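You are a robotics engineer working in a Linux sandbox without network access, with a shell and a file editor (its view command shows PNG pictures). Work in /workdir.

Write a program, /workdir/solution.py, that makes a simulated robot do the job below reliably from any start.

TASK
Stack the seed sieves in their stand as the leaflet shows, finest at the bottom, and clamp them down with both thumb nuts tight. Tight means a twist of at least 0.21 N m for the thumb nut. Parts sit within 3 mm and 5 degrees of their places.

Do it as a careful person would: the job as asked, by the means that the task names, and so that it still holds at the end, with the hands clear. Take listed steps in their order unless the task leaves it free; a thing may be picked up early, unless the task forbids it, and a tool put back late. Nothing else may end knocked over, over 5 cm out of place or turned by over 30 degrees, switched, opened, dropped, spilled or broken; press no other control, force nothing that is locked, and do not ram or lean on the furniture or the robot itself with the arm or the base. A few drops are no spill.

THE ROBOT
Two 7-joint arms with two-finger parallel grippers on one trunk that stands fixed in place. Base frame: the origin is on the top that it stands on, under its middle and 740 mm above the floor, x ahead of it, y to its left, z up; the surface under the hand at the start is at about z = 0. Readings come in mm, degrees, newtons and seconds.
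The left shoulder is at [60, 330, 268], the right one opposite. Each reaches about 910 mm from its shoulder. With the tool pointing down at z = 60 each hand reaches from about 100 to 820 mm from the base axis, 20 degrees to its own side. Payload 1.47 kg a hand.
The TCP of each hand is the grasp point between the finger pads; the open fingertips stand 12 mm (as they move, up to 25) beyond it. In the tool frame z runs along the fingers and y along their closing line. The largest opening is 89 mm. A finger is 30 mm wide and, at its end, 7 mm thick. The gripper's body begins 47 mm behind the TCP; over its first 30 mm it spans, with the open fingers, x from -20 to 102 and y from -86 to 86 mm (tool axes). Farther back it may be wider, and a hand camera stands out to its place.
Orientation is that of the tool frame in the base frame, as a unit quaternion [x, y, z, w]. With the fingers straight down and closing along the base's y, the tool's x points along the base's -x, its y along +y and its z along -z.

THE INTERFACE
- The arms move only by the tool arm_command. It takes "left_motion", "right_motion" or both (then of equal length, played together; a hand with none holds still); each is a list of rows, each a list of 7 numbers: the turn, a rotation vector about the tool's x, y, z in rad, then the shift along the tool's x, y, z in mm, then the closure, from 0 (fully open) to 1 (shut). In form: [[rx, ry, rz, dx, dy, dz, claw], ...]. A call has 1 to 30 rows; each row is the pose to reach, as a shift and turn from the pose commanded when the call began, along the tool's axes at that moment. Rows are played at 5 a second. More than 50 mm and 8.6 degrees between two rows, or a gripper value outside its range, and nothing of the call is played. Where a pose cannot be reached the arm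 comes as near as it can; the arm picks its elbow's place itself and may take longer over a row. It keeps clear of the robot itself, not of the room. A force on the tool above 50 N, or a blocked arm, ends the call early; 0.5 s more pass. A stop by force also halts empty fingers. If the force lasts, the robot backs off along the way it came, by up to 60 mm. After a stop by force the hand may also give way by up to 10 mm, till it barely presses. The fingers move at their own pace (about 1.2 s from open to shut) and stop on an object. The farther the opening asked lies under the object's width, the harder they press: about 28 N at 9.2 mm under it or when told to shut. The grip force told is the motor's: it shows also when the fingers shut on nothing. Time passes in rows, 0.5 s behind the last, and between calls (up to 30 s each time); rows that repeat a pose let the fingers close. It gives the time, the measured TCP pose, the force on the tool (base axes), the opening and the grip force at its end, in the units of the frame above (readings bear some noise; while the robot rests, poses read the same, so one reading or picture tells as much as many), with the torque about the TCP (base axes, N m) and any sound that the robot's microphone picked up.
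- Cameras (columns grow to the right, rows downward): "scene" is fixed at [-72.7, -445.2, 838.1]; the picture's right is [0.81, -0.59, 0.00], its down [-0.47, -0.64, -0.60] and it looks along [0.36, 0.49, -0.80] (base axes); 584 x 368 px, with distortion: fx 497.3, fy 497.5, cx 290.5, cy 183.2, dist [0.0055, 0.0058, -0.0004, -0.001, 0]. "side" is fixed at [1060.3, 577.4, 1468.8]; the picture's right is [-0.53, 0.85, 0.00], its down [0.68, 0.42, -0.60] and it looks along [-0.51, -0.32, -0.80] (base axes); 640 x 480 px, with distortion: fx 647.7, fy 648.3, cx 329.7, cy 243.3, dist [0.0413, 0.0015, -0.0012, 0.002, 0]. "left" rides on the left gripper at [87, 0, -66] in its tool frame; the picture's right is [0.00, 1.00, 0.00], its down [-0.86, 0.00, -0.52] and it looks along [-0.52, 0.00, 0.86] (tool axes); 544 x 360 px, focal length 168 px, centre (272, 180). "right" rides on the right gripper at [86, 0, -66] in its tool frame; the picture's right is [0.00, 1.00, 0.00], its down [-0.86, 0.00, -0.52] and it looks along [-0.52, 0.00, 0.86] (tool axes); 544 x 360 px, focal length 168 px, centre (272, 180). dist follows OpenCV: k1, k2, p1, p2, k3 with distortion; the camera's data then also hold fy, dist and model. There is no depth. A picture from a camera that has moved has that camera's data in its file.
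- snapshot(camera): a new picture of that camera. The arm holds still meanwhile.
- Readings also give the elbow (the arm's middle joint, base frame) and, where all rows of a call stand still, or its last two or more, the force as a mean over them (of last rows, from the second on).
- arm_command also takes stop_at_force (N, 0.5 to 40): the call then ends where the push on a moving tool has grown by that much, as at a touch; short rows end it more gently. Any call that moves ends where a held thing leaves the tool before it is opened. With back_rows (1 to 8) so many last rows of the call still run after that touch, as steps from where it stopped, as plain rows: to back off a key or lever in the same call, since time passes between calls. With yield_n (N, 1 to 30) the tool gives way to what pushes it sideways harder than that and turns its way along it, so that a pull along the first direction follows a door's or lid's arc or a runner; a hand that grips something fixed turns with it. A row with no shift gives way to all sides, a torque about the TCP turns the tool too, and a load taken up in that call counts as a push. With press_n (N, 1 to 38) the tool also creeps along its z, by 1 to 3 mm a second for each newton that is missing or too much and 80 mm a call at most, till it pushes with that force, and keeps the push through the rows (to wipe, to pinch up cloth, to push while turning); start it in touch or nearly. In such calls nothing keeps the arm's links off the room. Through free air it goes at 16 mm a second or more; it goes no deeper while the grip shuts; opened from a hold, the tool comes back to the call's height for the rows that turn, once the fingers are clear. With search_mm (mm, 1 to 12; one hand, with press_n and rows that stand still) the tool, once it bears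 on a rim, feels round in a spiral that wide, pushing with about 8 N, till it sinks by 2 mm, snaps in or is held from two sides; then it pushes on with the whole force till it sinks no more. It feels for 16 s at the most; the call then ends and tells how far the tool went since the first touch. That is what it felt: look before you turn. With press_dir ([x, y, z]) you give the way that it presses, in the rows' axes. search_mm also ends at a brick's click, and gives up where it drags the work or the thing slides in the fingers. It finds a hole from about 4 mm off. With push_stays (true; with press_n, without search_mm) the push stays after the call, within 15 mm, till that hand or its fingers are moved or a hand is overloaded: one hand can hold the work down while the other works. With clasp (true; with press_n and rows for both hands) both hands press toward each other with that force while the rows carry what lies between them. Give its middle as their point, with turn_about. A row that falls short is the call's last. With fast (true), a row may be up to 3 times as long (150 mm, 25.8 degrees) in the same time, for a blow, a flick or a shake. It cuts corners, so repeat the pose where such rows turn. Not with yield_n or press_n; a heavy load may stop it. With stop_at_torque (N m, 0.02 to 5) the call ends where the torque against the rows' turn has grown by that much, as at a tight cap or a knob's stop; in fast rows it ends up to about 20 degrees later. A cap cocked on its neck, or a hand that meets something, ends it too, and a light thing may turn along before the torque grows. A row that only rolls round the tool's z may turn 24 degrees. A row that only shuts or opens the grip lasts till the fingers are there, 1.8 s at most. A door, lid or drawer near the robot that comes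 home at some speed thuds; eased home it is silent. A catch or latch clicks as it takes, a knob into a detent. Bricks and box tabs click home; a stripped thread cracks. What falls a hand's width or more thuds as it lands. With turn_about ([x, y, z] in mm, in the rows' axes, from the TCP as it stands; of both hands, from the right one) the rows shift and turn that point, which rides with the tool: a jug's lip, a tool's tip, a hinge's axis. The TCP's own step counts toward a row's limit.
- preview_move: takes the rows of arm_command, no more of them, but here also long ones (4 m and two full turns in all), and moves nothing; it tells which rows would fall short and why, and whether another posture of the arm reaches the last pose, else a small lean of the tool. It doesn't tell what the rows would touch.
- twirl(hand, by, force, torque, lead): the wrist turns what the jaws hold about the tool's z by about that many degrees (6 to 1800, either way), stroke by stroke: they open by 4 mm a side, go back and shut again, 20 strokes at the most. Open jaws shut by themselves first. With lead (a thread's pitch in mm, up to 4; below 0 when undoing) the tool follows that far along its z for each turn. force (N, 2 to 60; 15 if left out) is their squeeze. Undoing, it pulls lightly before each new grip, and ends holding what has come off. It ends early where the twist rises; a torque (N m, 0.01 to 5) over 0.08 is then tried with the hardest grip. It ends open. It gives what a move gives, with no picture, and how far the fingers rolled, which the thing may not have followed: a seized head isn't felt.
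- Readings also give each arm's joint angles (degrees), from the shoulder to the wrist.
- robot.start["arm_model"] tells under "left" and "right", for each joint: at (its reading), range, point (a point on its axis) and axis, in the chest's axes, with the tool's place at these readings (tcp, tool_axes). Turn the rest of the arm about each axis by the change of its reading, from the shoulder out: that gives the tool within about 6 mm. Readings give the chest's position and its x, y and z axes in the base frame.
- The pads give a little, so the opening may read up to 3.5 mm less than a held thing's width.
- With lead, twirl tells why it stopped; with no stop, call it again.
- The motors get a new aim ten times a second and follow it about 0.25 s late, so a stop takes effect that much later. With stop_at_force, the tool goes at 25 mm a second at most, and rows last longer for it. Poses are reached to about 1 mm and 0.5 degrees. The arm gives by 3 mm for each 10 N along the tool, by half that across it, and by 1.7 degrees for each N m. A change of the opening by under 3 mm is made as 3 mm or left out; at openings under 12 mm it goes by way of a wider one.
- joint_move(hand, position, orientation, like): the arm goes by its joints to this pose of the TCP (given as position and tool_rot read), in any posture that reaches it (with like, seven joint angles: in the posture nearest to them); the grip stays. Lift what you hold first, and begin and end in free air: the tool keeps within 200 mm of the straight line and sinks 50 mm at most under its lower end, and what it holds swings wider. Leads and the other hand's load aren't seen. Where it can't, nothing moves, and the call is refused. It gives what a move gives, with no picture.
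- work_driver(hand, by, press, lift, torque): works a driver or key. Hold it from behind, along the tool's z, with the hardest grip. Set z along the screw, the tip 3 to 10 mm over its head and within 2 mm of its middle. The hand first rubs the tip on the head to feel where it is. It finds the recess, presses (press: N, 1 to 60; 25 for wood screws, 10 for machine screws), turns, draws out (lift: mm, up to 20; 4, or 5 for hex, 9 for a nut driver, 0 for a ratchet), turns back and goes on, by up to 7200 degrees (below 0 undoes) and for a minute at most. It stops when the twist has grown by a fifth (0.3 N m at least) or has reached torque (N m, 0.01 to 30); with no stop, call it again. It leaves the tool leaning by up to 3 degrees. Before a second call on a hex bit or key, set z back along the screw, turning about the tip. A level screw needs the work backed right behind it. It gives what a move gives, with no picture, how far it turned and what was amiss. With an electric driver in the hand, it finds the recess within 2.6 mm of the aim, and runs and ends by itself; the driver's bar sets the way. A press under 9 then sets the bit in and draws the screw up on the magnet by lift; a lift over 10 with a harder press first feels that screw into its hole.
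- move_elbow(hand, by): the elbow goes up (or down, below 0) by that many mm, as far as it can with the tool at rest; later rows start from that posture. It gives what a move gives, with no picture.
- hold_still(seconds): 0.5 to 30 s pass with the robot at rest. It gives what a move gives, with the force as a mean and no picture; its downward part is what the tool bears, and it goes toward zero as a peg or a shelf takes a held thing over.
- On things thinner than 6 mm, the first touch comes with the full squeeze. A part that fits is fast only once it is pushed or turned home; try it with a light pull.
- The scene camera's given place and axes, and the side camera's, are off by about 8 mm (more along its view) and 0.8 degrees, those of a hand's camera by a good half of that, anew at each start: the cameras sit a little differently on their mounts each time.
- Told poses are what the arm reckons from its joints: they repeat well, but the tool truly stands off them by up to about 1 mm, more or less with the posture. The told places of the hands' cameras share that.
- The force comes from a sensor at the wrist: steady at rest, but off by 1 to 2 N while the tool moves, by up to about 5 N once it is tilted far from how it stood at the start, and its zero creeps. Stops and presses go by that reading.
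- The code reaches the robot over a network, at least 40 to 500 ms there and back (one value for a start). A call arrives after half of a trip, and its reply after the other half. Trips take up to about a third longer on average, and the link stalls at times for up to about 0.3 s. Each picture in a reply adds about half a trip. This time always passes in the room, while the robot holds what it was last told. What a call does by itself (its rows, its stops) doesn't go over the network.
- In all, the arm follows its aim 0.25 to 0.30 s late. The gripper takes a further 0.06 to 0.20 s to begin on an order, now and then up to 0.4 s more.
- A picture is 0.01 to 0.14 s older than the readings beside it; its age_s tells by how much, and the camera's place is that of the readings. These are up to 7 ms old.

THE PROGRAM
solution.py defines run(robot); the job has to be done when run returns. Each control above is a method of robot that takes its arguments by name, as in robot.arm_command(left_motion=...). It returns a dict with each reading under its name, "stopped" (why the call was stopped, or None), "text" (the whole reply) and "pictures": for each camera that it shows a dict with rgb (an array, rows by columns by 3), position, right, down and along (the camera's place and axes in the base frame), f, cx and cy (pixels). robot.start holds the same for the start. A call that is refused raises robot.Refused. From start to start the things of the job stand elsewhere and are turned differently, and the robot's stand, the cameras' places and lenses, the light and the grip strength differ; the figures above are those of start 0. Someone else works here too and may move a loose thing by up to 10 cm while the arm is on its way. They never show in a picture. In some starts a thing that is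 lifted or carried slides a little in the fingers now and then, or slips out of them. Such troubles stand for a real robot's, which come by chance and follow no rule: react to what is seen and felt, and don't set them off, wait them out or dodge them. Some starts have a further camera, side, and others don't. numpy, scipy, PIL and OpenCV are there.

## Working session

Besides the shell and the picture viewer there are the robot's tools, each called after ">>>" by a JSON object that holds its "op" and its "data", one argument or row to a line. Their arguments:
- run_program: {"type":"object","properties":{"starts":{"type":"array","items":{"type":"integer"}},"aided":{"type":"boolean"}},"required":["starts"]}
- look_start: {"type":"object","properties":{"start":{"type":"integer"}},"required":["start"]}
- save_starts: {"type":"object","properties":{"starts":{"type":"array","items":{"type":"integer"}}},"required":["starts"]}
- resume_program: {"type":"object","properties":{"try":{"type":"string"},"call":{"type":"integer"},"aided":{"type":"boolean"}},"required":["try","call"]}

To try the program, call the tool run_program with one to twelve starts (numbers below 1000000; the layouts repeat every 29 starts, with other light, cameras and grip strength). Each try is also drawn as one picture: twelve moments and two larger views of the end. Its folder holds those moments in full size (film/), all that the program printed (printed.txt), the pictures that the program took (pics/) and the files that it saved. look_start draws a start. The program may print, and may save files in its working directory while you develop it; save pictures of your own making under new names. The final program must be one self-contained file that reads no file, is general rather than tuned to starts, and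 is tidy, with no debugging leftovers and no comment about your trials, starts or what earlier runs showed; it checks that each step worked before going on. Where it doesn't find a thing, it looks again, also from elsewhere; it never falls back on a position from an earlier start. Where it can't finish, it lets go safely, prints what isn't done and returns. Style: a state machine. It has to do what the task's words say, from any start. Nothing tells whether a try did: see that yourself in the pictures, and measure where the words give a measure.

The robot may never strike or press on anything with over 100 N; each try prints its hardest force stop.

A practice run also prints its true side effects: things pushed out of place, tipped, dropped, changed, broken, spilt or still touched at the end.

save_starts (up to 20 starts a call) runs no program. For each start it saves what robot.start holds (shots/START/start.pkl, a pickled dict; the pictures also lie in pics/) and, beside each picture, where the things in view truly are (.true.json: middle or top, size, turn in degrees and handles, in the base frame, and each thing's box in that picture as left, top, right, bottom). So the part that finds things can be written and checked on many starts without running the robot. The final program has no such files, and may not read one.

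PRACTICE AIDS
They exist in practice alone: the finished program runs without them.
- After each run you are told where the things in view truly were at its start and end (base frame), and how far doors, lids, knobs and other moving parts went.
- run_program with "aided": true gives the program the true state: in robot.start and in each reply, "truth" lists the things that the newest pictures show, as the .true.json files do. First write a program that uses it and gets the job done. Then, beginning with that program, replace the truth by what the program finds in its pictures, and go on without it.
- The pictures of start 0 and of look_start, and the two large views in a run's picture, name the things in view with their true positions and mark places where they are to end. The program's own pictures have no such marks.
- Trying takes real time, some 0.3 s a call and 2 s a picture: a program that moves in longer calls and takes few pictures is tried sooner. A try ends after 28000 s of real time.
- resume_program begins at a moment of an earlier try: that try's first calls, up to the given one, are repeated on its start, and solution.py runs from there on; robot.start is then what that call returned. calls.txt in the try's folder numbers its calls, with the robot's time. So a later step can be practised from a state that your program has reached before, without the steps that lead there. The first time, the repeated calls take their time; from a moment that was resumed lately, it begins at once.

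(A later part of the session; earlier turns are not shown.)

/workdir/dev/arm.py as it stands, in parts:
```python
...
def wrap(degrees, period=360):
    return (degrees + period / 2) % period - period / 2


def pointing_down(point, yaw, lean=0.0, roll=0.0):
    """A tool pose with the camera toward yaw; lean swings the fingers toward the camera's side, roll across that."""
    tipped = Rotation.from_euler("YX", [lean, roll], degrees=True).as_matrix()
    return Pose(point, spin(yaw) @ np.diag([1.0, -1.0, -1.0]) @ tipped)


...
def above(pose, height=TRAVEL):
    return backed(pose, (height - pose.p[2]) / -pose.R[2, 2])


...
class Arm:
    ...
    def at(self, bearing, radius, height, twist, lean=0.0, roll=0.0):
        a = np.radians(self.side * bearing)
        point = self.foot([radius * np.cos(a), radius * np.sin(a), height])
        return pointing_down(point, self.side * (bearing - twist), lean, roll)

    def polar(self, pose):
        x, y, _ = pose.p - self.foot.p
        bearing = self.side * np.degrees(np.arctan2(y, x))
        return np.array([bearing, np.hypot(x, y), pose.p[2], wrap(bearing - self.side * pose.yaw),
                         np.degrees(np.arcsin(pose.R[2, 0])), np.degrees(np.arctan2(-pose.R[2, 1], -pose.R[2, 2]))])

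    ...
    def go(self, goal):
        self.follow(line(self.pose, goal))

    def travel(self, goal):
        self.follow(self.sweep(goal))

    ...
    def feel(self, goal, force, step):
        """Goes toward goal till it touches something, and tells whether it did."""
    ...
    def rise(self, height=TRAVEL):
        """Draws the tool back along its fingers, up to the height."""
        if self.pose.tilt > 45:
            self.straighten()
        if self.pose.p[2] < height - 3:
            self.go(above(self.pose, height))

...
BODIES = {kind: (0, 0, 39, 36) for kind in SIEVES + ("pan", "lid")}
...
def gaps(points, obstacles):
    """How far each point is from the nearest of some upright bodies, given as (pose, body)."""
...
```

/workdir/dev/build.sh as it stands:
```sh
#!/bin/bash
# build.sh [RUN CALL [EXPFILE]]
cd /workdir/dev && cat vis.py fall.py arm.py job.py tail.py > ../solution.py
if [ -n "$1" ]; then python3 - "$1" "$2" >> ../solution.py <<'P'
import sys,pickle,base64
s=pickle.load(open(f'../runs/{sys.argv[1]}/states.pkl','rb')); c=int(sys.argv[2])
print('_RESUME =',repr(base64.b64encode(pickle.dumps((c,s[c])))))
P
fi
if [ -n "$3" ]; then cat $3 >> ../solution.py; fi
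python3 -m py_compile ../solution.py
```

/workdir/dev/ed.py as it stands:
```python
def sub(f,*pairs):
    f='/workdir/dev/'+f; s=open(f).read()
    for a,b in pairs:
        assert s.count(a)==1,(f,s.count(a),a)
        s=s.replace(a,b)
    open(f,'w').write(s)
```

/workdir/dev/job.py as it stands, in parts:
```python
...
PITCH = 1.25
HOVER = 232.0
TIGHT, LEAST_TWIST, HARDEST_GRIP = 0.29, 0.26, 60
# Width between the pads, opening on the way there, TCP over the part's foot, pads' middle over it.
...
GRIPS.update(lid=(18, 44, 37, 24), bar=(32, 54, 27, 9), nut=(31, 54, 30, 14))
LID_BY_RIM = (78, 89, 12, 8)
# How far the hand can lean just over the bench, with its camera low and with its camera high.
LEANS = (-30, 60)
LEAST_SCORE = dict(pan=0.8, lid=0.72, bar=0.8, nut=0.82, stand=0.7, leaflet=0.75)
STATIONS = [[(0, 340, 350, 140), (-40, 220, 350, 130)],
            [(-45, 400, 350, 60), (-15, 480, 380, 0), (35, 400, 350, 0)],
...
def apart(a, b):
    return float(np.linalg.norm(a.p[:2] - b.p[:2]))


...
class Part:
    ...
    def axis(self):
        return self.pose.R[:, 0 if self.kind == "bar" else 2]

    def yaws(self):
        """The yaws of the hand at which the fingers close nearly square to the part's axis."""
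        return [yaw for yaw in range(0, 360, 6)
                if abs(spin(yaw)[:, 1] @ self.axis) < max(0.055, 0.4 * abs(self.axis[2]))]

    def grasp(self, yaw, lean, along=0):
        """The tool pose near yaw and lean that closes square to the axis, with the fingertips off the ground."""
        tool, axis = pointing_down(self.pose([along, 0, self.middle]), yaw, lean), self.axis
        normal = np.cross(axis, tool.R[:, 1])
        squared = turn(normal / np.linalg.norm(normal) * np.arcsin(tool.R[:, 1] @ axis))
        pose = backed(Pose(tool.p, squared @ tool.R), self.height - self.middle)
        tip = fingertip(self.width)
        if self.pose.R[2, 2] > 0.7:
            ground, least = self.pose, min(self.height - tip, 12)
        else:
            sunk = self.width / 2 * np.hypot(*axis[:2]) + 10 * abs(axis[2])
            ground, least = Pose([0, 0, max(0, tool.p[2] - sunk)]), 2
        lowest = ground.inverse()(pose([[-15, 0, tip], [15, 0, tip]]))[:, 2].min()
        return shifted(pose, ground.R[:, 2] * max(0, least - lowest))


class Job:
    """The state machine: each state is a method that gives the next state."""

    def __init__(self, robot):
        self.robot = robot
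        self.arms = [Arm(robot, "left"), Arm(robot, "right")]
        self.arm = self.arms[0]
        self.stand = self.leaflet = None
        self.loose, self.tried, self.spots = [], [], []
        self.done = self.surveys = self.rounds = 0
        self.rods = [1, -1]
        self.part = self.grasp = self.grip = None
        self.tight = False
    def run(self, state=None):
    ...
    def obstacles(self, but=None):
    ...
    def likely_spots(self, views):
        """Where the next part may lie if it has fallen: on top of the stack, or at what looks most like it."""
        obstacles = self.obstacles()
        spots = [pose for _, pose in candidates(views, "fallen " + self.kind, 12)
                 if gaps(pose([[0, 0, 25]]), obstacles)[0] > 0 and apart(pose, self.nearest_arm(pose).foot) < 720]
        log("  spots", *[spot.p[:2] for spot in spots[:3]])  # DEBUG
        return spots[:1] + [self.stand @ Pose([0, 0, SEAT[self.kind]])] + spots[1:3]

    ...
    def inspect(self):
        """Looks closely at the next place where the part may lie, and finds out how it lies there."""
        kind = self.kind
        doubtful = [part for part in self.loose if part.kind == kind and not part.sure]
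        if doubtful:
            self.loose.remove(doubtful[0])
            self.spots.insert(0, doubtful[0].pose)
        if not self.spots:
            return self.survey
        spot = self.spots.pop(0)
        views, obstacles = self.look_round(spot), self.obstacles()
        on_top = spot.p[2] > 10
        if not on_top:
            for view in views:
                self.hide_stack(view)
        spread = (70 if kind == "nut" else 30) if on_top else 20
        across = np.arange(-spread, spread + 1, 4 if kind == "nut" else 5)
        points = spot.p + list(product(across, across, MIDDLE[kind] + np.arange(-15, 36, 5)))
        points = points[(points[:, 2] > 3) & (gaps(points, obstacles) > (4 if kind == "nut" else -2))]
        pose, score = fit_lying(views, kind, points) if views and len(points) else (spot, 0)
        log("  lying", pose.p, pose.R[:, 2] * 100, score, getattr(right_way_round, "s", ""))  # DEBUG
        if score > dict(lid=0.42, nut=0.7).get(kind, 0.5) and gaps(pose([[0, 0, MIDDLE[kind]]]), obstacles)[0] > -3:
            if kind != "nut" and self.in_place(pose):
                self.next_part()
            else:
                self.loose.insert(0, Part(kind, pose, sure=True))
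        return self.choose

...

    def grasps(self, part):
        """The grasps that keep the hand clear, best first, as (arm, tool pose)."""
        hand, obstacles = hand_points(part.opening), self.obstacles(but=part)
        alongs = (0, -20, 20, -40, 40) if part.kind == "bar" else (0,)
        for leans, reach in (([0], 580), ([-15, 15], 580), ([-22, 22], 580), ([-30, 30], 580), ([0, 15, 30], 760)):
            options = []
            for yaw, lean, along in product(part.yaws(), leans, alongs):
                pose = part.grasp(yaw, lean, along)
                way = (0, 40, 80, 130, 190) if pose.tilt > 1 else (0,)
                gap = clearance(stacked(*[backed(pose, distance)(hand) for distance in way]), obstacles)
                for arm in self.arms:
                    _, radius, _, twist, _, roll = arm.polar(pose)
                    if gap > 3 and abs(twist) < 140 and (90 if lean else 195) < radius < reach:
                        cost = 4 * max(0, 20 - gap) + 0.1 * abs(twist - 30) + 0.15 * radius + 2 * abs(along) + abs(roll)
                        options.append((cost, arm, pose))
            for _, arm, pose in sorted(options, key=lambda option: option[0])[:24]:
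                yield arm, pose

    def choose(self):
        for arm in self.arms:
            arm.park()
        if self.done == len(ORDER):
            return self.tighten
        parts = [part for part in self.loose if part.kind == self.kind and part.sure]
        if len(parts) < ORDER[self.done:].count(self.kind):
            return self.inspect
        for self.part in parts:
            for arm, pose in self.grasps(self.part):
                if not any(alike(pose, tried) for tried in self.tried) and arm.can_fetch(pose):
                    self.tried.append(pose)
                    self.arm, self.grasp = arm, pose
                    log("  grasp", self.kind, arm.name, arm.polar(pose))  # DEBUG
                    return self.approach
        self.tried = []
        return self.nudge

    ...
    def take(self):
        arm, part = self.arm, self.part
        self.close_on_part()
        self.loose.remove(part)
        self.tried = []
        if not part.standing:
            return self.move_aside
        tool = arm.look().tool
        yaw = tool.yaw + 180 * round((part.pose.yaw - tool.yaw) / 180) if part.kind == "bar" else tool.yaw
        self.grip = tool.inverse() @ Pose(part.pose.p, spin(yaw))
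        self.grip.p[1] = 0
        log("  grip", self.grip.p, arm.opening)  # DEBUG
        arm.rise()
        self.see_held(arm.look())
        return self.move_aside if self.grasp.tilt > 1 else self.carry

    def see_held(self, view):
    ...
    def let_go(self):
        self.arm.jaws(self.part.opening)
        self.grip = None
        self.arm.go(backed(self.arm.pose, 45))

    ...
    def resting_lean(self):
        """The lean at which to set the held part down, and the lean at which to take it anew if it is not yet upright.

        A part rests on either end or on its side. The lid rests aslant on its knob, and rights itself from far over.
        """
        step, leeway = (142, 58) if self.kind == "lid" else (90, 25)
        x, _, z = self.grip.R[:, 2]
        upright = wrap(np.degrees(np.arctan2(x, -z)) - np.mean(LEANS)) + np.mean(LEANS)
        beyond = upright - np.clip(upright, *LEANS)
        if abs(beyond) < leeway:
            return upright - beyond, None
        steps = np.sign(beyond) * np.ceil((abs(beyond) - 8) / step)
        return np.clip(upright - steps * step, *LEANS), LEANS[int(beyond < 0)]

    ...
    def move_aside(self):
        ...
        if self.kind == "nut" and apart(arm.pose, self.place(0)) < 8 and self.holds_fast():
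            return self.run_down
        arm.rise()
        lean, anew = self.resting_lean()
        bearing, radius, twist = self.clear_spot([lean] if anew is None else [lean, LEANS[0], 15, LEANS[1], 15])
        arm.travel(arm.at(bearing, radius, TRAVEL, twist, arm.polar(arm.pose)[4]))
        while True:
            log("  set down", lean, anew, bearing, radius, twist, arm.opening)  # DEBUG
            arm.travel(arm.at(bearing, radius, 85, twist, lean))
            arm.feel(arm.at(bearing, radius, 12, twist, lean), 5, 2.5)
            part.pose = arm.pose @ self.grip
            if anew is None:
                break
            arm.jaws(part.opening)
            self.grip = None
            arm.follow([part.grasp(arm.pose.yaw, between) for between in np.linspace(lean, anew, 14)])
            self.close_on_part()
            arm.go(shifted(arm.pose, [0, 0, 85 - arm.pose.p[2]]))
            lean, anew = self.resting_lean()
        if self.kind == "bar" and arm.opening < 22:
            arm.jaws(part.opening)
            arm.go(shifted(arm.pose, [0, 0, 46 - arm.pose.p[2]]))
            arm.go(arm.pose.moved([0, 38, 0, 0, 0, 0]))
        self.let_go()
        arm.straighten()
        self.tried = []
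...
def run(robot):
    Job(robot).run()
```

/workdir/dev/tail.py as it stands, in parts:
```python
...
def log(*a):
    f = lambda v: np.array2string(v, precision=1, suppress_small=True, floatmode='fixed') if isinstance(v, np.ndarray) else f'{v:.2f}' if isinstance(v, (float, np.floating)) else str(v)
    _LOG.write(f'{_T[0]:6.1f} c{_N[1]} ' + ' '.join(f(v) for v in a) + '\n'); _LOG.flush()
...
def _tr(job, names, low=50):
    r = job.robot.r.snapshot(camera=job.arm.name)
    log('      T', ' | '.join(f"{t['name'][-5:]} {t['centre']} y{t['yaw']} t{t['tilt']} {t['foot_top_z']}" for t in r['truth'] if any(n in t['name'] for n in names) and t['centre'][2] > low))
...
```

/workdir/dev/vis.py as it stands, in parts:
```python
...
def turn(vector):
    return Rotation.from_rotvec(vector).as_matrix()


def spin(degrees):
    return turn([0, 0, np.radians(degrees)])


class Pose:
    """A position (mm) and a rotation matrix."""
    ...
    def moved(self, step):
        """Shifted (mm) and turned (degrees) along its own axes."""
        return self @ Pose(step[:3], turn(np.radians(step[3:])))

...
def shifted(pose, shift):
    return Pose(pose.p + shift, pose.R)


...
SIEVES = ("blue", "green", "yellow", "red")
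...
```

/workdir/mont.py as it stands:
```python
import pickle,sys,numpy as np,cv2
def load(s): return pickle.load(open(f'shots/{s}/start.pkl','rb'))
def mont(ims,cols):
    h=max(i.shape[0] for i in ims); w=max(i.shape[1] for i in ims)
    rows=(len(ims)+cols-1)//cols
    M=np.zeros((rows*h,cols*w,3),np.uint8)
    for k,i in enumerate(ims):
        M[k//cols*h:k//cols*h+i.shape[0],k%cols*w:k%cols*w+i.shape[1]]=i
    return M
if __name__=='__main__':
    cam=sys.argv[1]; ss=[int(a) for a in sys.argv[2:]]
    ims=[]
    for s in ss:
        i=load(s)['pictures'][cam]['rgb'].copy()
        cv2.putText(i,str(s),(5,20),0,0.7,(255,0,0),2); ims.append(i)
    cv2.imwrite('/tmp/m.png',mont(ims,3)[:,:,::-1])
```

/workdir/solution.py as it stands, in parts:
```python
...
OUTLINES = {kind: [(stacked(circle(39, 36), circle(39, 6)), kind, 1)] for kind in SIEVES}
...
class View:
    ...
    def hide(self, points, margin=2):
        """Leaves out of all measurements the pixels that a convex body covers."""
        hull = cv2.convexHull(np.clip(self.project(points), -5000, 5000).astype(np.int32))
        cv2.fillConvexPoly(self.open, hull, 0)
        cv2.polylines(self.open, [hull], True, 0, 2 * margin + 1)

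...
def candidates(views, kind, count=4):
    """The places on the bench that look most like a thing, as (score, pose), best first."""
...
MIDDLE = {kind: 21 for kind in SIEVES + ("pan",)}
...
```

View /workdir/runs/043_start69/film.png

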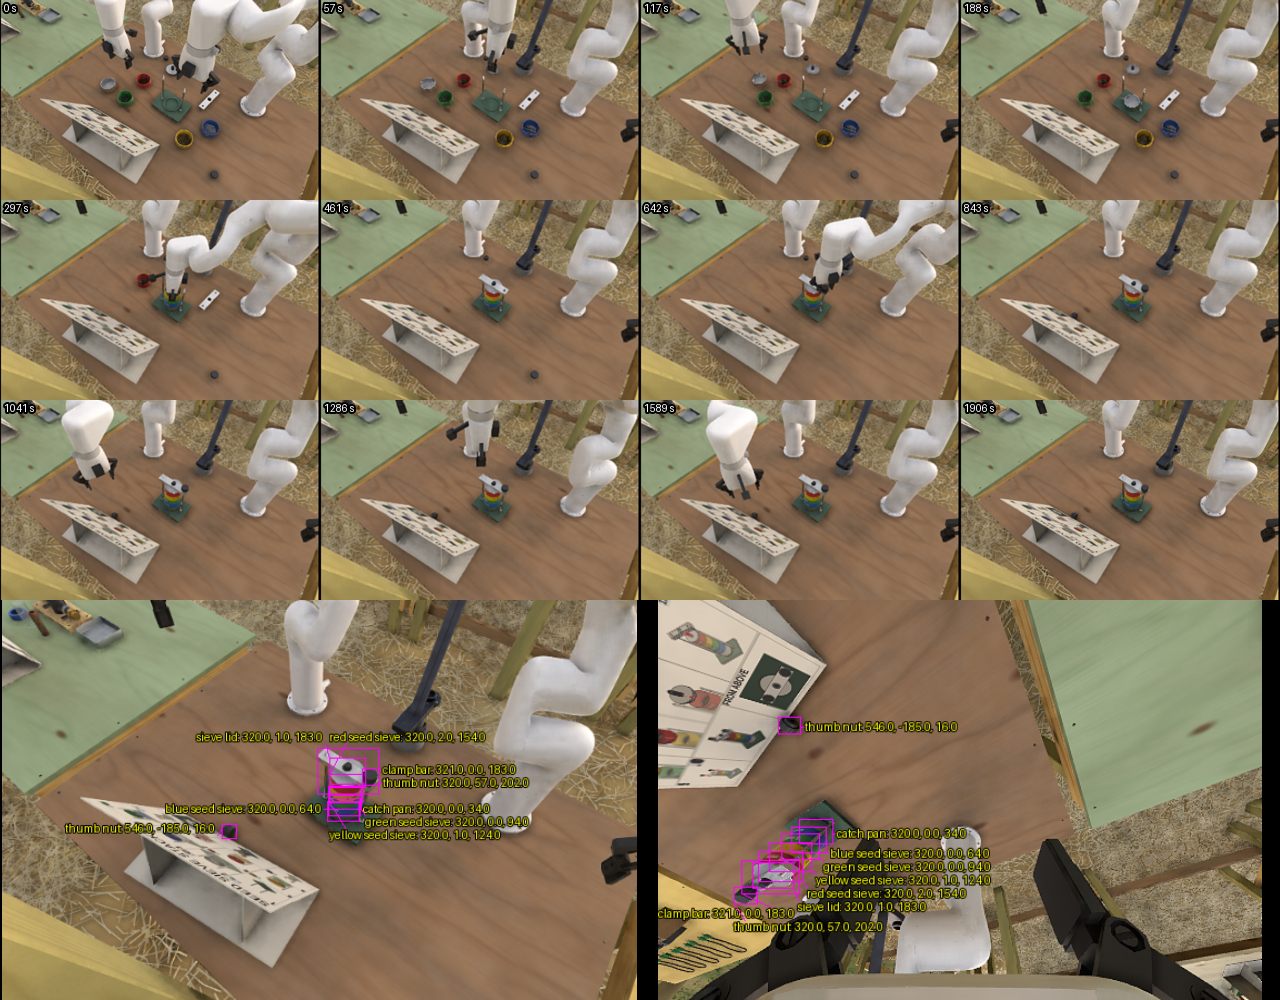

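```bash
cd /workdir/dev; cp job.py old/job_v2.py; python3 - <<'P'
from ed import sub
sub('job.py',
('''LID_BY_RIM = (78, 89, 12, 8)
''','''LID_BY_RIM = (78, 89, 12, 8)
# Length of each part that can roll, and the TCP's distance from its axis when it is taken by its ends.
BY_ENDS = {kind: (36, 40) for kind in SIEVES + ("pan",)}
BY_ENDS.update(nut=(23, 19))
'''),
('''        tool, axis = pointing_down(self.pose([along, 0, self.middle]), yaw, lean), self.axis
''','''        axis = self.axis
        aside = along * (axis if self.kind == "bar" else spin(yaw)[:, 0])
        tool = pointing_down(self.pose([0, 0, self.middle]) + aside, yaw, lean)
'''),
('''        return shifted(pose, ground.R[:, 2] * max(0, least - lowest))
''','''        return shifted(pose, ground.R[:, 2] * max(0, least - lowest))

    def holds(self, leans, cramped):
        """The tool poses that take the part, each with how far it is off the middle.

        Where room is short, a nut may be taken off its middle, and a part on its side by its ends.
        """
        alongs = dict(bar=(0, -20, 20, -40, 40), nut=(-10, -5, 5, 10) if cramped else (0,)).get(self.kind, (0,))
        if cramped and self.kind in BY_ENDS and abs(self.axis[2]) < 0.35:
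            length, distance = BY_ENDS[self.kind]
            middle, heading = self.pose([0, 0, length / 2]), np.degrees(np.arctan2(self.axis[1], self.axis[0]))
            return [(pointing_down(middle, heading + side, lean) @ Pose([along, 0, -distance]), along)
                    for side, lean, along in product((90, -90), leans, alongs)]
        return [(self.grasp(yaw, lean, along), along) for yaw, lean, along in product(self.yaws(), leans, alongs)]
'''),
('''    def grasps(self, part):
''','''    def grasps(self, part, cramped):
'''),
('''        alongs = (0, -20, 20, -40, 40) if part.kind == "bar" else (0,)
        for leans''','''        for leans'''),
('''            for yaw, lean, along in product(part.yaws(), leans, alongs):
                pose = part.grasp(yaw, lean, along)
''','''            for pose, along in part.holds(leans, cramped):
'''),
('''                    _, radius, _, twist, _, roll = arm.polar(pose)
                    if gap > 3 and abs(twist) < 140 and (90 if lean else 195) < radius < reach:
''','''                    _, radius, _, twist, lean, roll = arm.polar(pose)
                    if gap > 3 and abs(twist) < 140 and (90 if abs(lean) > 8 else 195) < radius < reach:
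'''),
('''        for self.part in parts:
            for arm, pose in self.grasps(self.part):
''','''        for cramped, self.part in product((False, True), parts):
            for arm, pose in self.grasps(self.part, cramped):
'''),
('''        return self.move_aside if self.grasp.tilt > 1 else self.carry
''','''        awkward = self.grasp.tilt > 1 or part.kind == "nut" and abs(self.grip.p[0]) > 3
        return self.move_aside if awkward else self.carry
'''),
('''        A part rests on either end or on its side. The lid rests aslant on its knob, and rights itself from far over.
        """
        step, leeway = (142, 58) if self.kind == "lid" else (90, 25)
        x, _, z = self.grip.R[:, 2]
''','''        A part rests on either end or on its side. The lid rests aslant on its knob, and rights itself from far over.
        One that is held by its ends, like the bar by its faces, can only be laid down as it is.
        """
        step, leeway = (142, 58) if self.kind == "lid" else (90, 25)
        x, y, z = self.grip.R[:, 2]
        if abs(y) > 0.7:
            return 0, None
'''),
('''            arm.travel(arm.at(bearing, radius, 85, twist, lean))
''','''            arm.travel(arm.at(bearing, radius, OVER_BENCH, twist, lean))
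'''),
('''[0, 0, 85 - arm.pose.p[2]]''','''[0, 0, OVER_BENCH - arm.pose.p[2]]'''),
('''HOVER = 232.0
''','''HOVER, OVER_BENCH = 232.0, 100.0
'''),
)
P
cat exp_mis.py | cut -c1-200
```

```text
MOST_STEPS = 900
def _EXP(job):
    """Gives each part a mishap on its way, once."""
    rng = np.random.default_rng(int(job.robot.start['left_position'][0] * 10) + _SEED)
    real = job.carry; had = set()
    def carry():
        arm = job.arm
        if job.done in had or job.kind not in _KINDS: return real()
        had.add(job.done)
        mode = rng.choice(_MODES.get(job.kind, _MODES['']))
        log('MISHAP', job.kind, mode); print('*', job.kind, mode)
        if mode in ('flip', 'side'):
            if job.kind in ('lid', 'bar'):
                b, r, tw = job.clear_spot([0, 60]); arm.travel(arm.at(b, r, TRAVEL, tw))
                if job.kind == 'bar': goal = arm.at(b, r, 110, tw, 0, 80)
                else: goal = arm.at(b, r, 150, tw, 88)
                arm.play(arm.sweep(goal)); arm.jaws(89); job.grip = None; arm.straighten(); return job.recover
            a = 180 if mode == 'flip' else rng.choice([90, -90])
            job.grip = job.grip @ Pose([0, 0, job.part.middle], turn([0, np.radians(a), 0])) @ Pose([0, 0, -job.part.middle])
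            job.part.sure = False; job.part.standing = False
            real_grasp = job.part.grasp
            def grasp(yaw, lean, along=0):
                fake = job.part.pose
                job.part.pose = fake @ Pose([0, 0, job.part.middle], turn([0, -np.radians(a), 0])) @ Pose([0, 0, -job.part.middle])
                g = real_grasp(yaw, lean); job.part.pose = fake
                return g
            job.part.grasp = grasp
            return job.move_aside
        if mode == 'top':
            goal = shifted(job.holding(HOVER), [*rng.normal(0, 3, 2), 0]); arm.travel(goal)
        elif mode == 'off':
            a = rng.uniform(0, 6.3); goal = shifted(job.holding(HOVER), [5 * np.cos(a), 5 * np.sin(a), 0]); arm.travel(goal)
            arm.feel(shifted(goal, [0, 0, SEAT[job.kind] - HOVER]), 3, 5)
        else:
            path = arm.sweep(job.holding(HOVER), 60); d = rng.uniform(60, 125) if mode == 'near' else rng.uniform(100, 250)
            goal = min(path, key=lambda p: abs(apart(p, job.stand) - d)); arm.travel(goal)
        arm.jaws(89); job.grip = None; arm.call('hold_still', seconds=1.5)
        return job.recover
    job.carry = carry
    job.tighten = job.finish
    job.run()
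_SEED = 0; _KINDS = ORDER
_MODES = {'': ['flip', 'side', 'near', 'top', 'off'], 'lid': ['flip', 'near', 'off'], 'bar': ['side', 'near', 'top'], 'nut': ['flip', 'side', 'near', 'top']}
```

```bash
cd /workdir/dev; python3 - <<'P'
from ed import sub
sub('job.py', ("One that is held by its ends, like the bar by its faces, can only be laid down as it is.", "One that is held by its ends can only be laid on its side again."))
P
cat > exp_hem.py <<'E'
MOST_STEPS = 900
def _EXP(job):
    real, real_aside, real_grasps = job.carry, job.move_aside, job.grasps; had = set()
    def put(where, lying):
        arm = job.arm; arm.rise(); nut = job.kind == 'nut'
        if where == 'leaflet':
            base = job.leaflet
            if np.cos(np.radians(base.yaw)) < 0: base = base.moved([0, 0, 0, 0, 0, 180])
            d = (9.5 if nut else 22.5) if lying else 15
            spots = [base @ Pose([-d, y, 0]) for y in (-150, -100, -50, 0, 50, 100, 150)]
            spot = min(spots, key=lambda s: apart(s, arm.foot) + 1000 * (gaps(s([[-40, 0, 10]]), job.obstacles()[:-10])[0] < 70))
        else:
            base = job.stand; d = 16.2 if nut else 33
            spots = [base @ Pose([0, 0, 0], spin(a)) @ Pose([-(h + d), 0, 0]) for a, h in ((90, 60), (-90, 60))]
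            spot = max(spots, key=lambda s: gaps(s([[-20, 0, 10]]), [(p.pose, BODIES[p.kind]) for p in job.loose] + [(Pose([900, 0, 0]), (0, 0, 1, 1))])[0] - 0.1 * abs(apart(s, arm.foot) - 420))
        tool = min((pointing_down(spot.p, spot.yaw + a) for a in (180, 0)), key=lambda t: abs(arm.polar(t)[3]) + 200 * (wrap(t.yaw - spot.yaw) ** 2 < 100))
        if abs(arm.polar(tool)[3]) > 150: tool = pointing_down(spot.p, spot.yaw)
        mid = job.grip([0, 0, BY_ENDS[job.kind][0] / 2])
        tool = shifted(tool, -(tool.R @ mid) * [1, 1, 0]); log('PUT', spot.p, tool.p, arm.polar(tool))
        arm.travel(above(tool)); arm.go(above(tool, 110)); arm.feel(above(tool, 10), 4, 2.5); job.let_go(); arm.rise()
        _tr(job, [job.kind], 0); job.surveys = 0; job.tried = []
        return job.recover
    def carry():
        if job.done in had or job.done not in _PLAN: return real()
        had.add(job.done); where, lying = _PLAN[job.done]
        log('MISHAP', job.kind, where, lying); print('*', job.kind, where, lying)
        if not lying: return put(where, lying)
        a = 90
        job.grip = job.grip @ Pose([0, 0, job.part.middle], turn([0, np.radians(a), 0])) @ Pose([0, 0, -job.part.middle])
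        job.part.sure = False; job.part.standing = False
        real_grasp = job.part.grasp
        def grasp(yaw, lean, along=0):
            fake = job.part.pose
            job.part.pose = fake @ Pose([0, 0, job.part.middle], turn([0, -np.radians(a), 0])) @ Pose([0, 0, -job.part.middle])
            g = real_grasp(yaw, lean); job.part.pose = fake
            return g
        job.part.grasp = grasp
        def move_aside():
            if abs(job.grip.R[1, 2]) < 0.7: return real_aside()
            job.move_aside, job.grasps = real_aside, real_grasps
            return put(where, lying)
        job.move_aside = move_aside
        job.grasps = lambda part, cramped: real_grasps(part, True)
        return real_aside
    job.carry = carry
    job.tighten = job.finish
    job.run()
_PLAN = {0: ('leaflet', True), 3: ('plate', True), 7: ('leaflet', False), 8: ('plate', True)}
E
./build.sh "" "" exp_hem.py
```

```text
(no output)
```

>>> {"op": "run_program", "data": {
  "starts": [69],
  "aided": true
}}

```text
start 69: the program ran to its end; ended at 2126 s after 1061 calls; force stops 0; side effects: none; picture: runs/044_start69/film.png
truly, at the start (base frame, mm): catch pan middle [434.0, -341.0, 18.0], turned -47.0 degrees; blue seed sieve middle [316.0, 223.0, 18.0], turned -98.0 degrees; green seed sieve middle [440.0, -210.0, 18.0], turned -129.0 degrees; yellow seed sieve middle [436.0, 156.0, 18.0], turned 158.0 degrees; red seed sieve middle [293.0, -211.0, 18.0], turned -129.0 degrees; sieve lid middle [116.0, -141.0, 18.0], turned -97.0 degrees; clamp bar middle [169.0, 135.0, 7.0], turned 174.0 degrees; thumb nut middle [71.0, -224.0, 12.0], turned 114.0 degrees; thumb nut middle [484.0, 343.0, 12.0], turned 9.0 degrees; seed sieve leaflet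 middle [647.0, -112.0, 133.0], turned -82.0 degrees; sieve stand middle [320.0, 0.0, 100.0], turned -90.0 degrees
truly, at the end (base frame, mm): catch pan middle [521.0, -81.0, 39.0], turned 9.0 degrees; blue seed sieve middle [316.0, 223.0, 18.0], turned -98.0 degrees; green seed sieve middle [440.0, -210.0, 18.0], turned -129.0 degrees; yellow seed sieve middle [436.0, 156.0, 18.0], turned 158.0 degrees; red seed sieve middle [293.0, -211.0, 18.0], turned -129.0 degrees; sieve lid middle [116.0, -141.0, 18.0], turned -97.0 degrees; clamp bar middle [169.0, 135.0, 7.0], turned 174.0 degrees; thumb nut middle [71.0, -224.0, 12.0], turned 114.0 degrees; thumb nut middle [484.0, 343.0, 12.0], turned 9.0 degrees
* pan leaflet True
Not done: pan, blue, green, yellow, red, lid, bar, nut, nut, tightening the nuts.
END 0 2126
```

```bash
cd /workdir; ls runs | tail -2; grep -vE "snap|  found" runs/044_start69/log.txt | sed -n '1,62p' | cut -c1-150
```

```text
043_start76
044_start69
   0.0 c0 == start pan
  13.8 c6 == survey pan
  54.8 c26   mount [ 0.9  0.7  4.1  0.5 -0.2 -0.1 -0.1  0.1] [319.7   0.4   0.0] -89.98 0.96
  80.4 c37   mount [-4.0 -0.7  5.1 -0.0 -0.1  0.0  0.0  0.1] [320.4   0.4   0.0] -89.89 0.94
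  80.4 c37   spots [213.0 123.0] [138.0 132.0] [ 738.0 -321.0]
  80.4 c37 == choose pan
  87.8 c40   grasp pan right [  1.6 374.6  28.0  31.6   0.0  -0.0]
  87.8 c40 == approach pan
  91.2 c42   seen [ 435.4 -340.7    0.0] 0.00 0.72
  93.9 c44   seen [ 434.3 -341.0    0.0] 0.00 0.99
  99.7 c47   seen [ 435.1 -340.7    0.0] 0.00 0.84
  99.7 c47 == take pan
 102.7 c49   grip [ 0.6  0.0 27.7] 77.60
 105.6 c51   held [-2.5 -0.1  1.0] 0.28 0.83 77.60
 105.6 c51 == carry pan
 105.6 c51 MISHAP pan leaflet True
 105.6 c51 == move_aside pan
 108.1 c53   set down 0.14 -30 12 375 45 77.60
 128.2 c60   set down 60.00 None 12 375 45 77.60
 145.7 c66 == survey pan
 233.7 c105   spots [ 432.0 -399.0] [210.0 126.0] [138.0 132.0]
 233.7 c105 == choose pan
 241.7 c107 == inspect pan
 277.3 c127   lying [ 413.8 -407.9   38.7] [81.6 57.8 -0.4] 0.51 [55.3 34.5]
 277.3 c127 == choose pan
 283.4 c130   grasp pan right [ 10.4 374.6  78.7 -44.3   0.0  -0.0]
 283.4 c130 == approach pan
 294.1 c137 == take pan
 297.0 c138 == move_aside pan
 299.3 c139 PUT [521.7 -77.4   0.0] [522.0 -77.3   0.0] [-28.7 526.5   0.0 -19.9   0.0  -0.0]
 313.9 c145       T h pan [521.0, -81.0, 39.0] y9.0 t90 [-14.0, 91.0]
 313.9 c145 == recover pan
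 320.5 c148 == survey pan
 412.2 c188   spots [210.0 126.0] [138.0 132.0] [525.0 -87.0]
 412.2 c188 == choose pan
 420.1 c190 == inspect pan
 447.4 c206   lying [199.8 111.2  16.7] [ 9.6 97.6 19.5] 0.26 [18.1  8.0]
 447.4 c206 == choose pan
 452.6 c208 == inspect pan
 476.6 c224   lying [312.4  32.0  10.0] [-62.6  22.4  74.7] 0.29 [68.0 12.3]
 476.6 c224 == choose pan
 482.6 c226 == inspect pan
 510.9 c242   lying [129.6 103.1   5.8] [ 2.0 56.3 82.6] 0.26 [68.0  6.5]
 510.9 c242 == choose pan
 516.4 c244 == inspect pan
 541.4 c260   lying [ 528.3 -103.8   41.4] [-21.1  97.7  -4.0] 0.44 [17.3  6.2]
 541.4 c260 == choose pan
 547.4 c262 == inspect pan
 547.4 c262 == survey pan
 637.8 c302   spots [210.0 126.0] [138.0 132.0] [525.0 -87.0]
 637.8 c302 == choose pan
 645.4 c304 == inspect pan
 672.5 c320   lying [199.7 111.3  16.6] [ 9.9 97.5 19.7] 0.27 [13.9  9.2]
 672.5 c320 == choose pan
 677.7 c322 == inspect pan
 701.6 c338   lying [311.7 -24.4  15.0] [-71.7  -8.8  69.1] 0.28 [68.0 12.7]
 701.6 c338 == choose pan
 707.6 c340 == inspect pan
 735.5 c356   lying [132.0 102.3  16.4] [ 6.5 70.9 70.2] 0.29 [68.0  6.5]
 735.5 c356 == choose pan
 741.0 c358 == inspect pan
 766.3 c374   lying [ 529.1 -103.7   42.0] [-21.3  97.6  -4.8] 0.42 [ 0.0 18.9]
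```

```bash
cd /workdir; grep -nE "snap|lying" runs/044_start69/log.txt | awk '$2>=516 && $2<=542' | cut -c1-80; cat dev/fd.py | head -50; cat dev/nutcases.py | head -40
```

```text
185: 523.3 c249    snap 66 truth [521.0, -81.0, 39.0] y9.0 t90 
186: 531.2 c254    snap 67 truth [521.0, -81.0, 39.0] y9.0 t90 
187: 539.1 c259    snap 68 truth [521.0, -81.0, 39.0] y9.0 t90 
188: 541.4 c260   lying [ 528.3 -103.8   41.4] [-21.1  97.7  -4.0] 0.44 [17.3  6
from tv import *
import os
CASES=[]
for s in range(17,23):
    run=f'025_start{s}'; meta,a,b=pickle.load(open(f'/workdir/runs/{run}/meta.pkl','rb'))
    for kind,t,first in meta: CASES.append((run,kind,t,first,(a,b)))
def mounts(run):
    s=pickle.load(open(f'/workdir/runs/{run}/states.pkl','rb')); st=s[max(s)]
    return {a['name']:a['mount'] for a in st[2]}, st[1]
def views_of(case):
    M,_=mounts(case[0]); return [snap(case[0],case[3]+k,M) for k in range(4)]
from fd import *
import re
def inspections(kind, runs):
    for run in runs:
        L=open(f'../runs/{run}/log.txt').read().split('\n'); M=None
        for i,l in enumerate(L):
            m=re.search(r'== inspect (\w+)',l)
            if m and m[1]==kind:
                sn=[re.search(r'snap (\d+) truth \[(.*)\] y.* t(\d+)',x) for x in L[i+1:i+5]]
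                ly=re.search(r'lying \[(.*?)\]',L[i+5])
                if all(sn) and ly:
                    p=np.array(ly[1].split(),float); c=np.array(eval('['+sn[0][2]+']'))
                    if np.linalg.norm(p-c)<25:
                        M=M or mounts_of(run,200); yield run,[snap(run,int(s[1]),M) for s in sn],c,int(sn[0][3])
def allcases(kind):
    for c in CASES:
        if c[1]==kind: yield c[0],views_of(c),np.array(c[2]['centre']),c[2]['tilt']
    yield from inspections(kind,['027_start23','027_start24','028_start25','028_start26'])
```

```bash
cd /workdir/dev; cat tv.py; python3 - <<'P'
import pickle,cv2,numpy as np,glob
ims=[]
for n in (66,67,68):
    f=glob.glob(f'../runs/044_start69/snap_{n:03d}_*.pkl')[0]; d=pickle.load(open(f,'rb')); p=list(d['pictures'].values())[0]; ims.append(np.asarray(p['rgb']))
cv2.imwrite('/tmp/a.png',np.hstack(ims)[:,:,::-1])
P
```

```text
import sys,glob,pickle,time; sys.path[:0]=['/workdir','/workdir/dev']
import numpy as np, cv2
from vis import *
from mont import mont
np.set_printoptions(precision=2,suppress=True,linewidth=170)
KIND={'pan':'pan','blue':'blue','green':'green','yellow':'yellow','red':'red','lid':'lid','bar':'bar','nut':'nut','stand':'stand','leaflet':'leaflet'}
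def kindof(t): return [k for k in KIND if k in t['name']][0]
def tpose(t): return Pose([*t['centre'][:2],t['foot_top_z'][0]],spin(t['yaw']))
def loadview(f,mounts):
    r=pickle.load(open(f,'rb')); h=list(r['pictures'])[0]; st=r['state']
    v=View(r['pictures'][h],st[h+'_position'],r.get('bracket') and Pose(*r['bracket'][h]) or Pose(st[h+'_position'],Rotation.from_quat(st[h+'_tool_rot']).as_matrix()).inverse()@camera_pose(r['pictures'][h]),st[h+'_opening'],mounts[h])
    v.raw=r['pictures'][h]['rgb']; v.truth=r.get('truth'); v.hand=h; v.name=f.split('/')[-1][5:-4]
    return v
def draw(v,items,sc=2,mask=True,reach=2):
    im=v.raw.copy()
    if mask: im[v.open==0]=im[v.open==0]*0.6+np.array([90,0,90])
    im=cv2.resize(im,None,fx=sc,fy=sc,interpolation=cv2.INTER_CUBIC)
    for kind,pose in items:
        P,N,G,_=v.edges(kind,pose,reach); p=v.project(pose(P)); q=p+N*(G-(p*N).sum(1))[:,None]
        for a,b in zip(p,q):
            cv2.circle(im,tuple(((a+.5)*sc-.5).round().astype(int)),0,(255,0,255),-1); cv2.circle(im,tuple(((b+.5)*sc-.5).round().astype(int)),0,(0,255,255),-1)
    cv2.putText(im,v.name,(5,16),0,0.5,(255,0,0),1)
    return im
def show(ims,cols): cv2.imwrite('/tmp/m.png',mont(ims,cols)[:,:,::-1])
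def state(run,after):
    s=pickle.load(open(f'/workdir/runs/{run}/states.pkl','rb')); c=min(k for k in s if k>=after); return s[c]
def mounts_of(run,after=60): return {a['name']:np.r_[a['mount'],0,0][:8] for a in state(run,after)[2]}
def snap(run,n,M): return loadview(glob.glob(f'/workdir/runs/{run}/snap_{n:03d}*')[0],M)
def crop(v,point,K=6,h=150,w=150,marks=(),im=None):
    im=cv2.resize(v.raw,None,fx=K,fy=K,interpolation=cv2.INTER_CUBIC) if im is None else im
    for pts,c in marks:
        for p in v.project(pts): cv2.circle(im,tuple(((p+.5)*K-.5).round().astype(int)),1,c,-1)
    c=(v.project(np.array(point,float))*K).astype(int); im=cv2.copyMakeBorder(im,h,h,w,w,0); c=np.clip(c,0,[im.shape[1]-2*w,im.shape[0]-2*h])
    return im[c[1]:c[1]+2*h,c[0]:c[0]+2*w]
```

View /tmp/a.png

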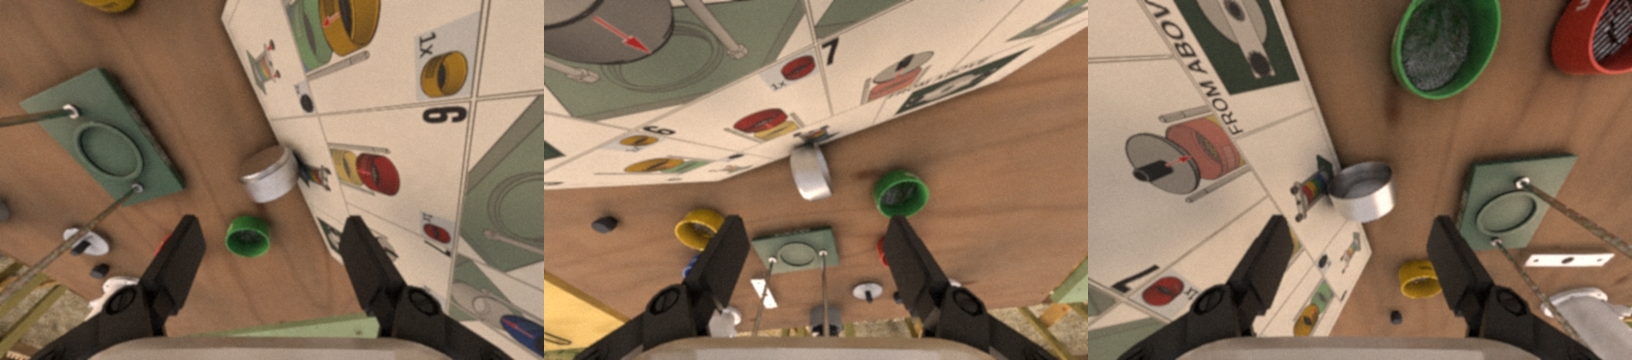

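```bash
cd /workdir; python3 - <<'P'
import re,glob,numpy as np,collections
S=collections.defaultdict(lambda:([],[]))
for f in sorted(glob.glob('runs/0[234]*/log.txt')):
    if int(f[5:8])<27: continue
    kind=None; truth=None
    for l in open(f):
        m=re.search(r'== (\w+) (\w+)',l)
        if m: kind=m[2]; truth=None
        m=re.search(r'snap \d+ truth \[(.*?)\]',l)
        if m: truth=np.array(eval('['+m[1]+']'))
        m=re.search(r'lying \[(.*?)\] \[(.*?)\] ([\d.]+)',l)
        if m and truth is not None:
            p=np.array(m[1].split(),float); k=kind if kind in('pan','lid','bar','nut') else 'sieve'
            S[k][int(np.linalg.norm(p-truth)>30)].append(float(m[3]))
for k,(a,b) in S.items(): print(k,'true',sorted(set(a)),'false',sorted(set(b)))
P
```

```text
pan true [0.42, 0.43, 0.44, 0.45, 0.46, 0.47, 0.51, 0.8, 0.86, 0.87, 0.88, 0.91, 0.94, 0.96, 0.97, 0.99] false [0.24, 0.25, 0.26, 0.27, 0.28, 0.29]
sieve true [0.75, 0.78, 0.8, 0.82, 0.84, 0.85, 0.86, 0.88, 0.96, 0.98, 0.99] false [0.14]
lid true [0.53, 0.67, 0.99, 1.0] false [0.2, 0.22, 0.27]
bar true [0.99, 1.0] false []
nut true [0.55, 0.65, 0.66, 0.68, 0.86, 0.88, 0.92, 0.93, 0.95, 0.96, 0.99, 1.0] false [0.25, 0.29, 0.3, 0.31, 0.32, 0.34, 0.35, 0.36, 0.37, 0.38, 0.39, 0.4, 0.41, 0.42, 0.43, 0.44, 0.45, 0.46, 0.6, 0.64]
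```

```bash
cd /workdir/dev; python3 - <<'P'
from ed import sub
sub('job.py',
('''        obstacles = self.obstacles()
        spots = [pose for _, pose in candidates(views, "fallen " + self.kind, 12)
''','''        obstacles = self.obstacles()
        for view, part in product(views, self.loose):
            view.hide(part.pose(OUTLINES[part.kind][0][0]))
        spots = [pose for _, pose in candidates(views, "fallen " + self.kind, 12)
'''),
('''        if score > dict(lid=0.42, nut=0.7).get(kind, 0.5) and gaps(pose([[0, 0, MIDDLE[kind]]]), obstacles)[0] > -3:
''','''        if score > LEAST_FIT.get(kind, 0.5) and gaps(pose([[0, 0, MIDDLE[kind]]]), obstacles)[0] > -3:
'''),
('''STATIONS = [''','''LEAST_FIT = dict(pan=0.37, lid=0.42, nut=0.7)
STATIONS = ['''))
P
./build.sh 044_start69 148 exp_hem.py; cat >> ../solution.py <<'E'
_PLAN = {3: ('plate', True), 7: ('leaflet', False), 8: ('plate', True)}
_E0 = _EXP
def _EXP(job):
    run0 = job.run; job.run = lambda: run0(job.survey); _E0(job)
E
```

```text
(no output)
```

>>> {"op": "resume_program", "data": {
  "try": "044_start69",
  "call": 148,
  "aided": true
}}

```text
start 69: the program ran to its end; ended at 3935 s after 1947 calls; force stops 0; side effects: none; picture: runs/045_start69/film.png
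truly, at the start (base frame, mm): catch pan middle [434.0, -341.0, 18.0], turned -47.0 degrees; blue seed sieve middle [316.0, 223.0, 18.0], turned -98.0 degrees; green seed sieve middle [440.0, -210.0, 18.0], turned -129.0 degrees; yellow seed sieve middle [436.0, 156.0, 18.0], turned 158.0 degrees; red seed sieve middle [293.0, -211.0, 18.0], turned -129.0 degrees; sieve lid middle [116.0, -141.0, 18.0], turned -97.0 degrees; clamp bar middle [169.0, 135.0, 7.0], turned 174.0 degrees; thumb nut middle [71.0, -224.0, 12.0], turned 114.0 degrees; thumb nut middle [484.0, 343.0, 12.0], turned 9.0 degrees; seed sieve leaflet middle [647.0, -112.0, 133.0], turned -82.0 degrees; sieve stand middle [320.0, 0.0, 100.0], turned -90.0 degrees
truly, at the end (base frame, mm): catch pan middle [321.0, 0.0, 34.0], turned 31.0 degrees; blue seed sieve middle [321.0, -1.0, 64.0], turned -102.0 degrees; green seed sieve middle [321.0, -1.0, 94.0], turned -120.0 degrees; yellow seed sieve middle [320.0, 0.0, 124.0], turned 127.0 degrees; red seed sieve middle [320.0, 0.0, 154.0], turned -131.0 degrees; sieve lid middle [321.0, 1.0, 183.0], turned -139.0 degrees; clamp bar middle [321.0, 0.0, 183.0], turned 90.0 degrees; thumb nut middle [320.0, -57.0, 202.0], turned -75.0 degrees; thumb nut middle [366.0, -220.0, 15.0], turned -128.0 degrees
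survey (pan): row 1 steps farther than a row can; nothing moved
* yellow plate True
* nut leaflet False
* nut plate True
move_aside (nut): stopped in row 5 (right hand): the held thing left the tool; the commanded pose is now the measured one
seat (nut): the part does not go into its place
seat (nut): the part does not go into its place
take (nut): the fingers shut to 35 mm
seat (nut): the part does not go into its place
seat (nut): the part does not go into its place
seat (nut): the part does not go into its place
take (nut): the fingers shut to 35 mm
Not done: nut, tightening the nuts.
END 8 3935
```

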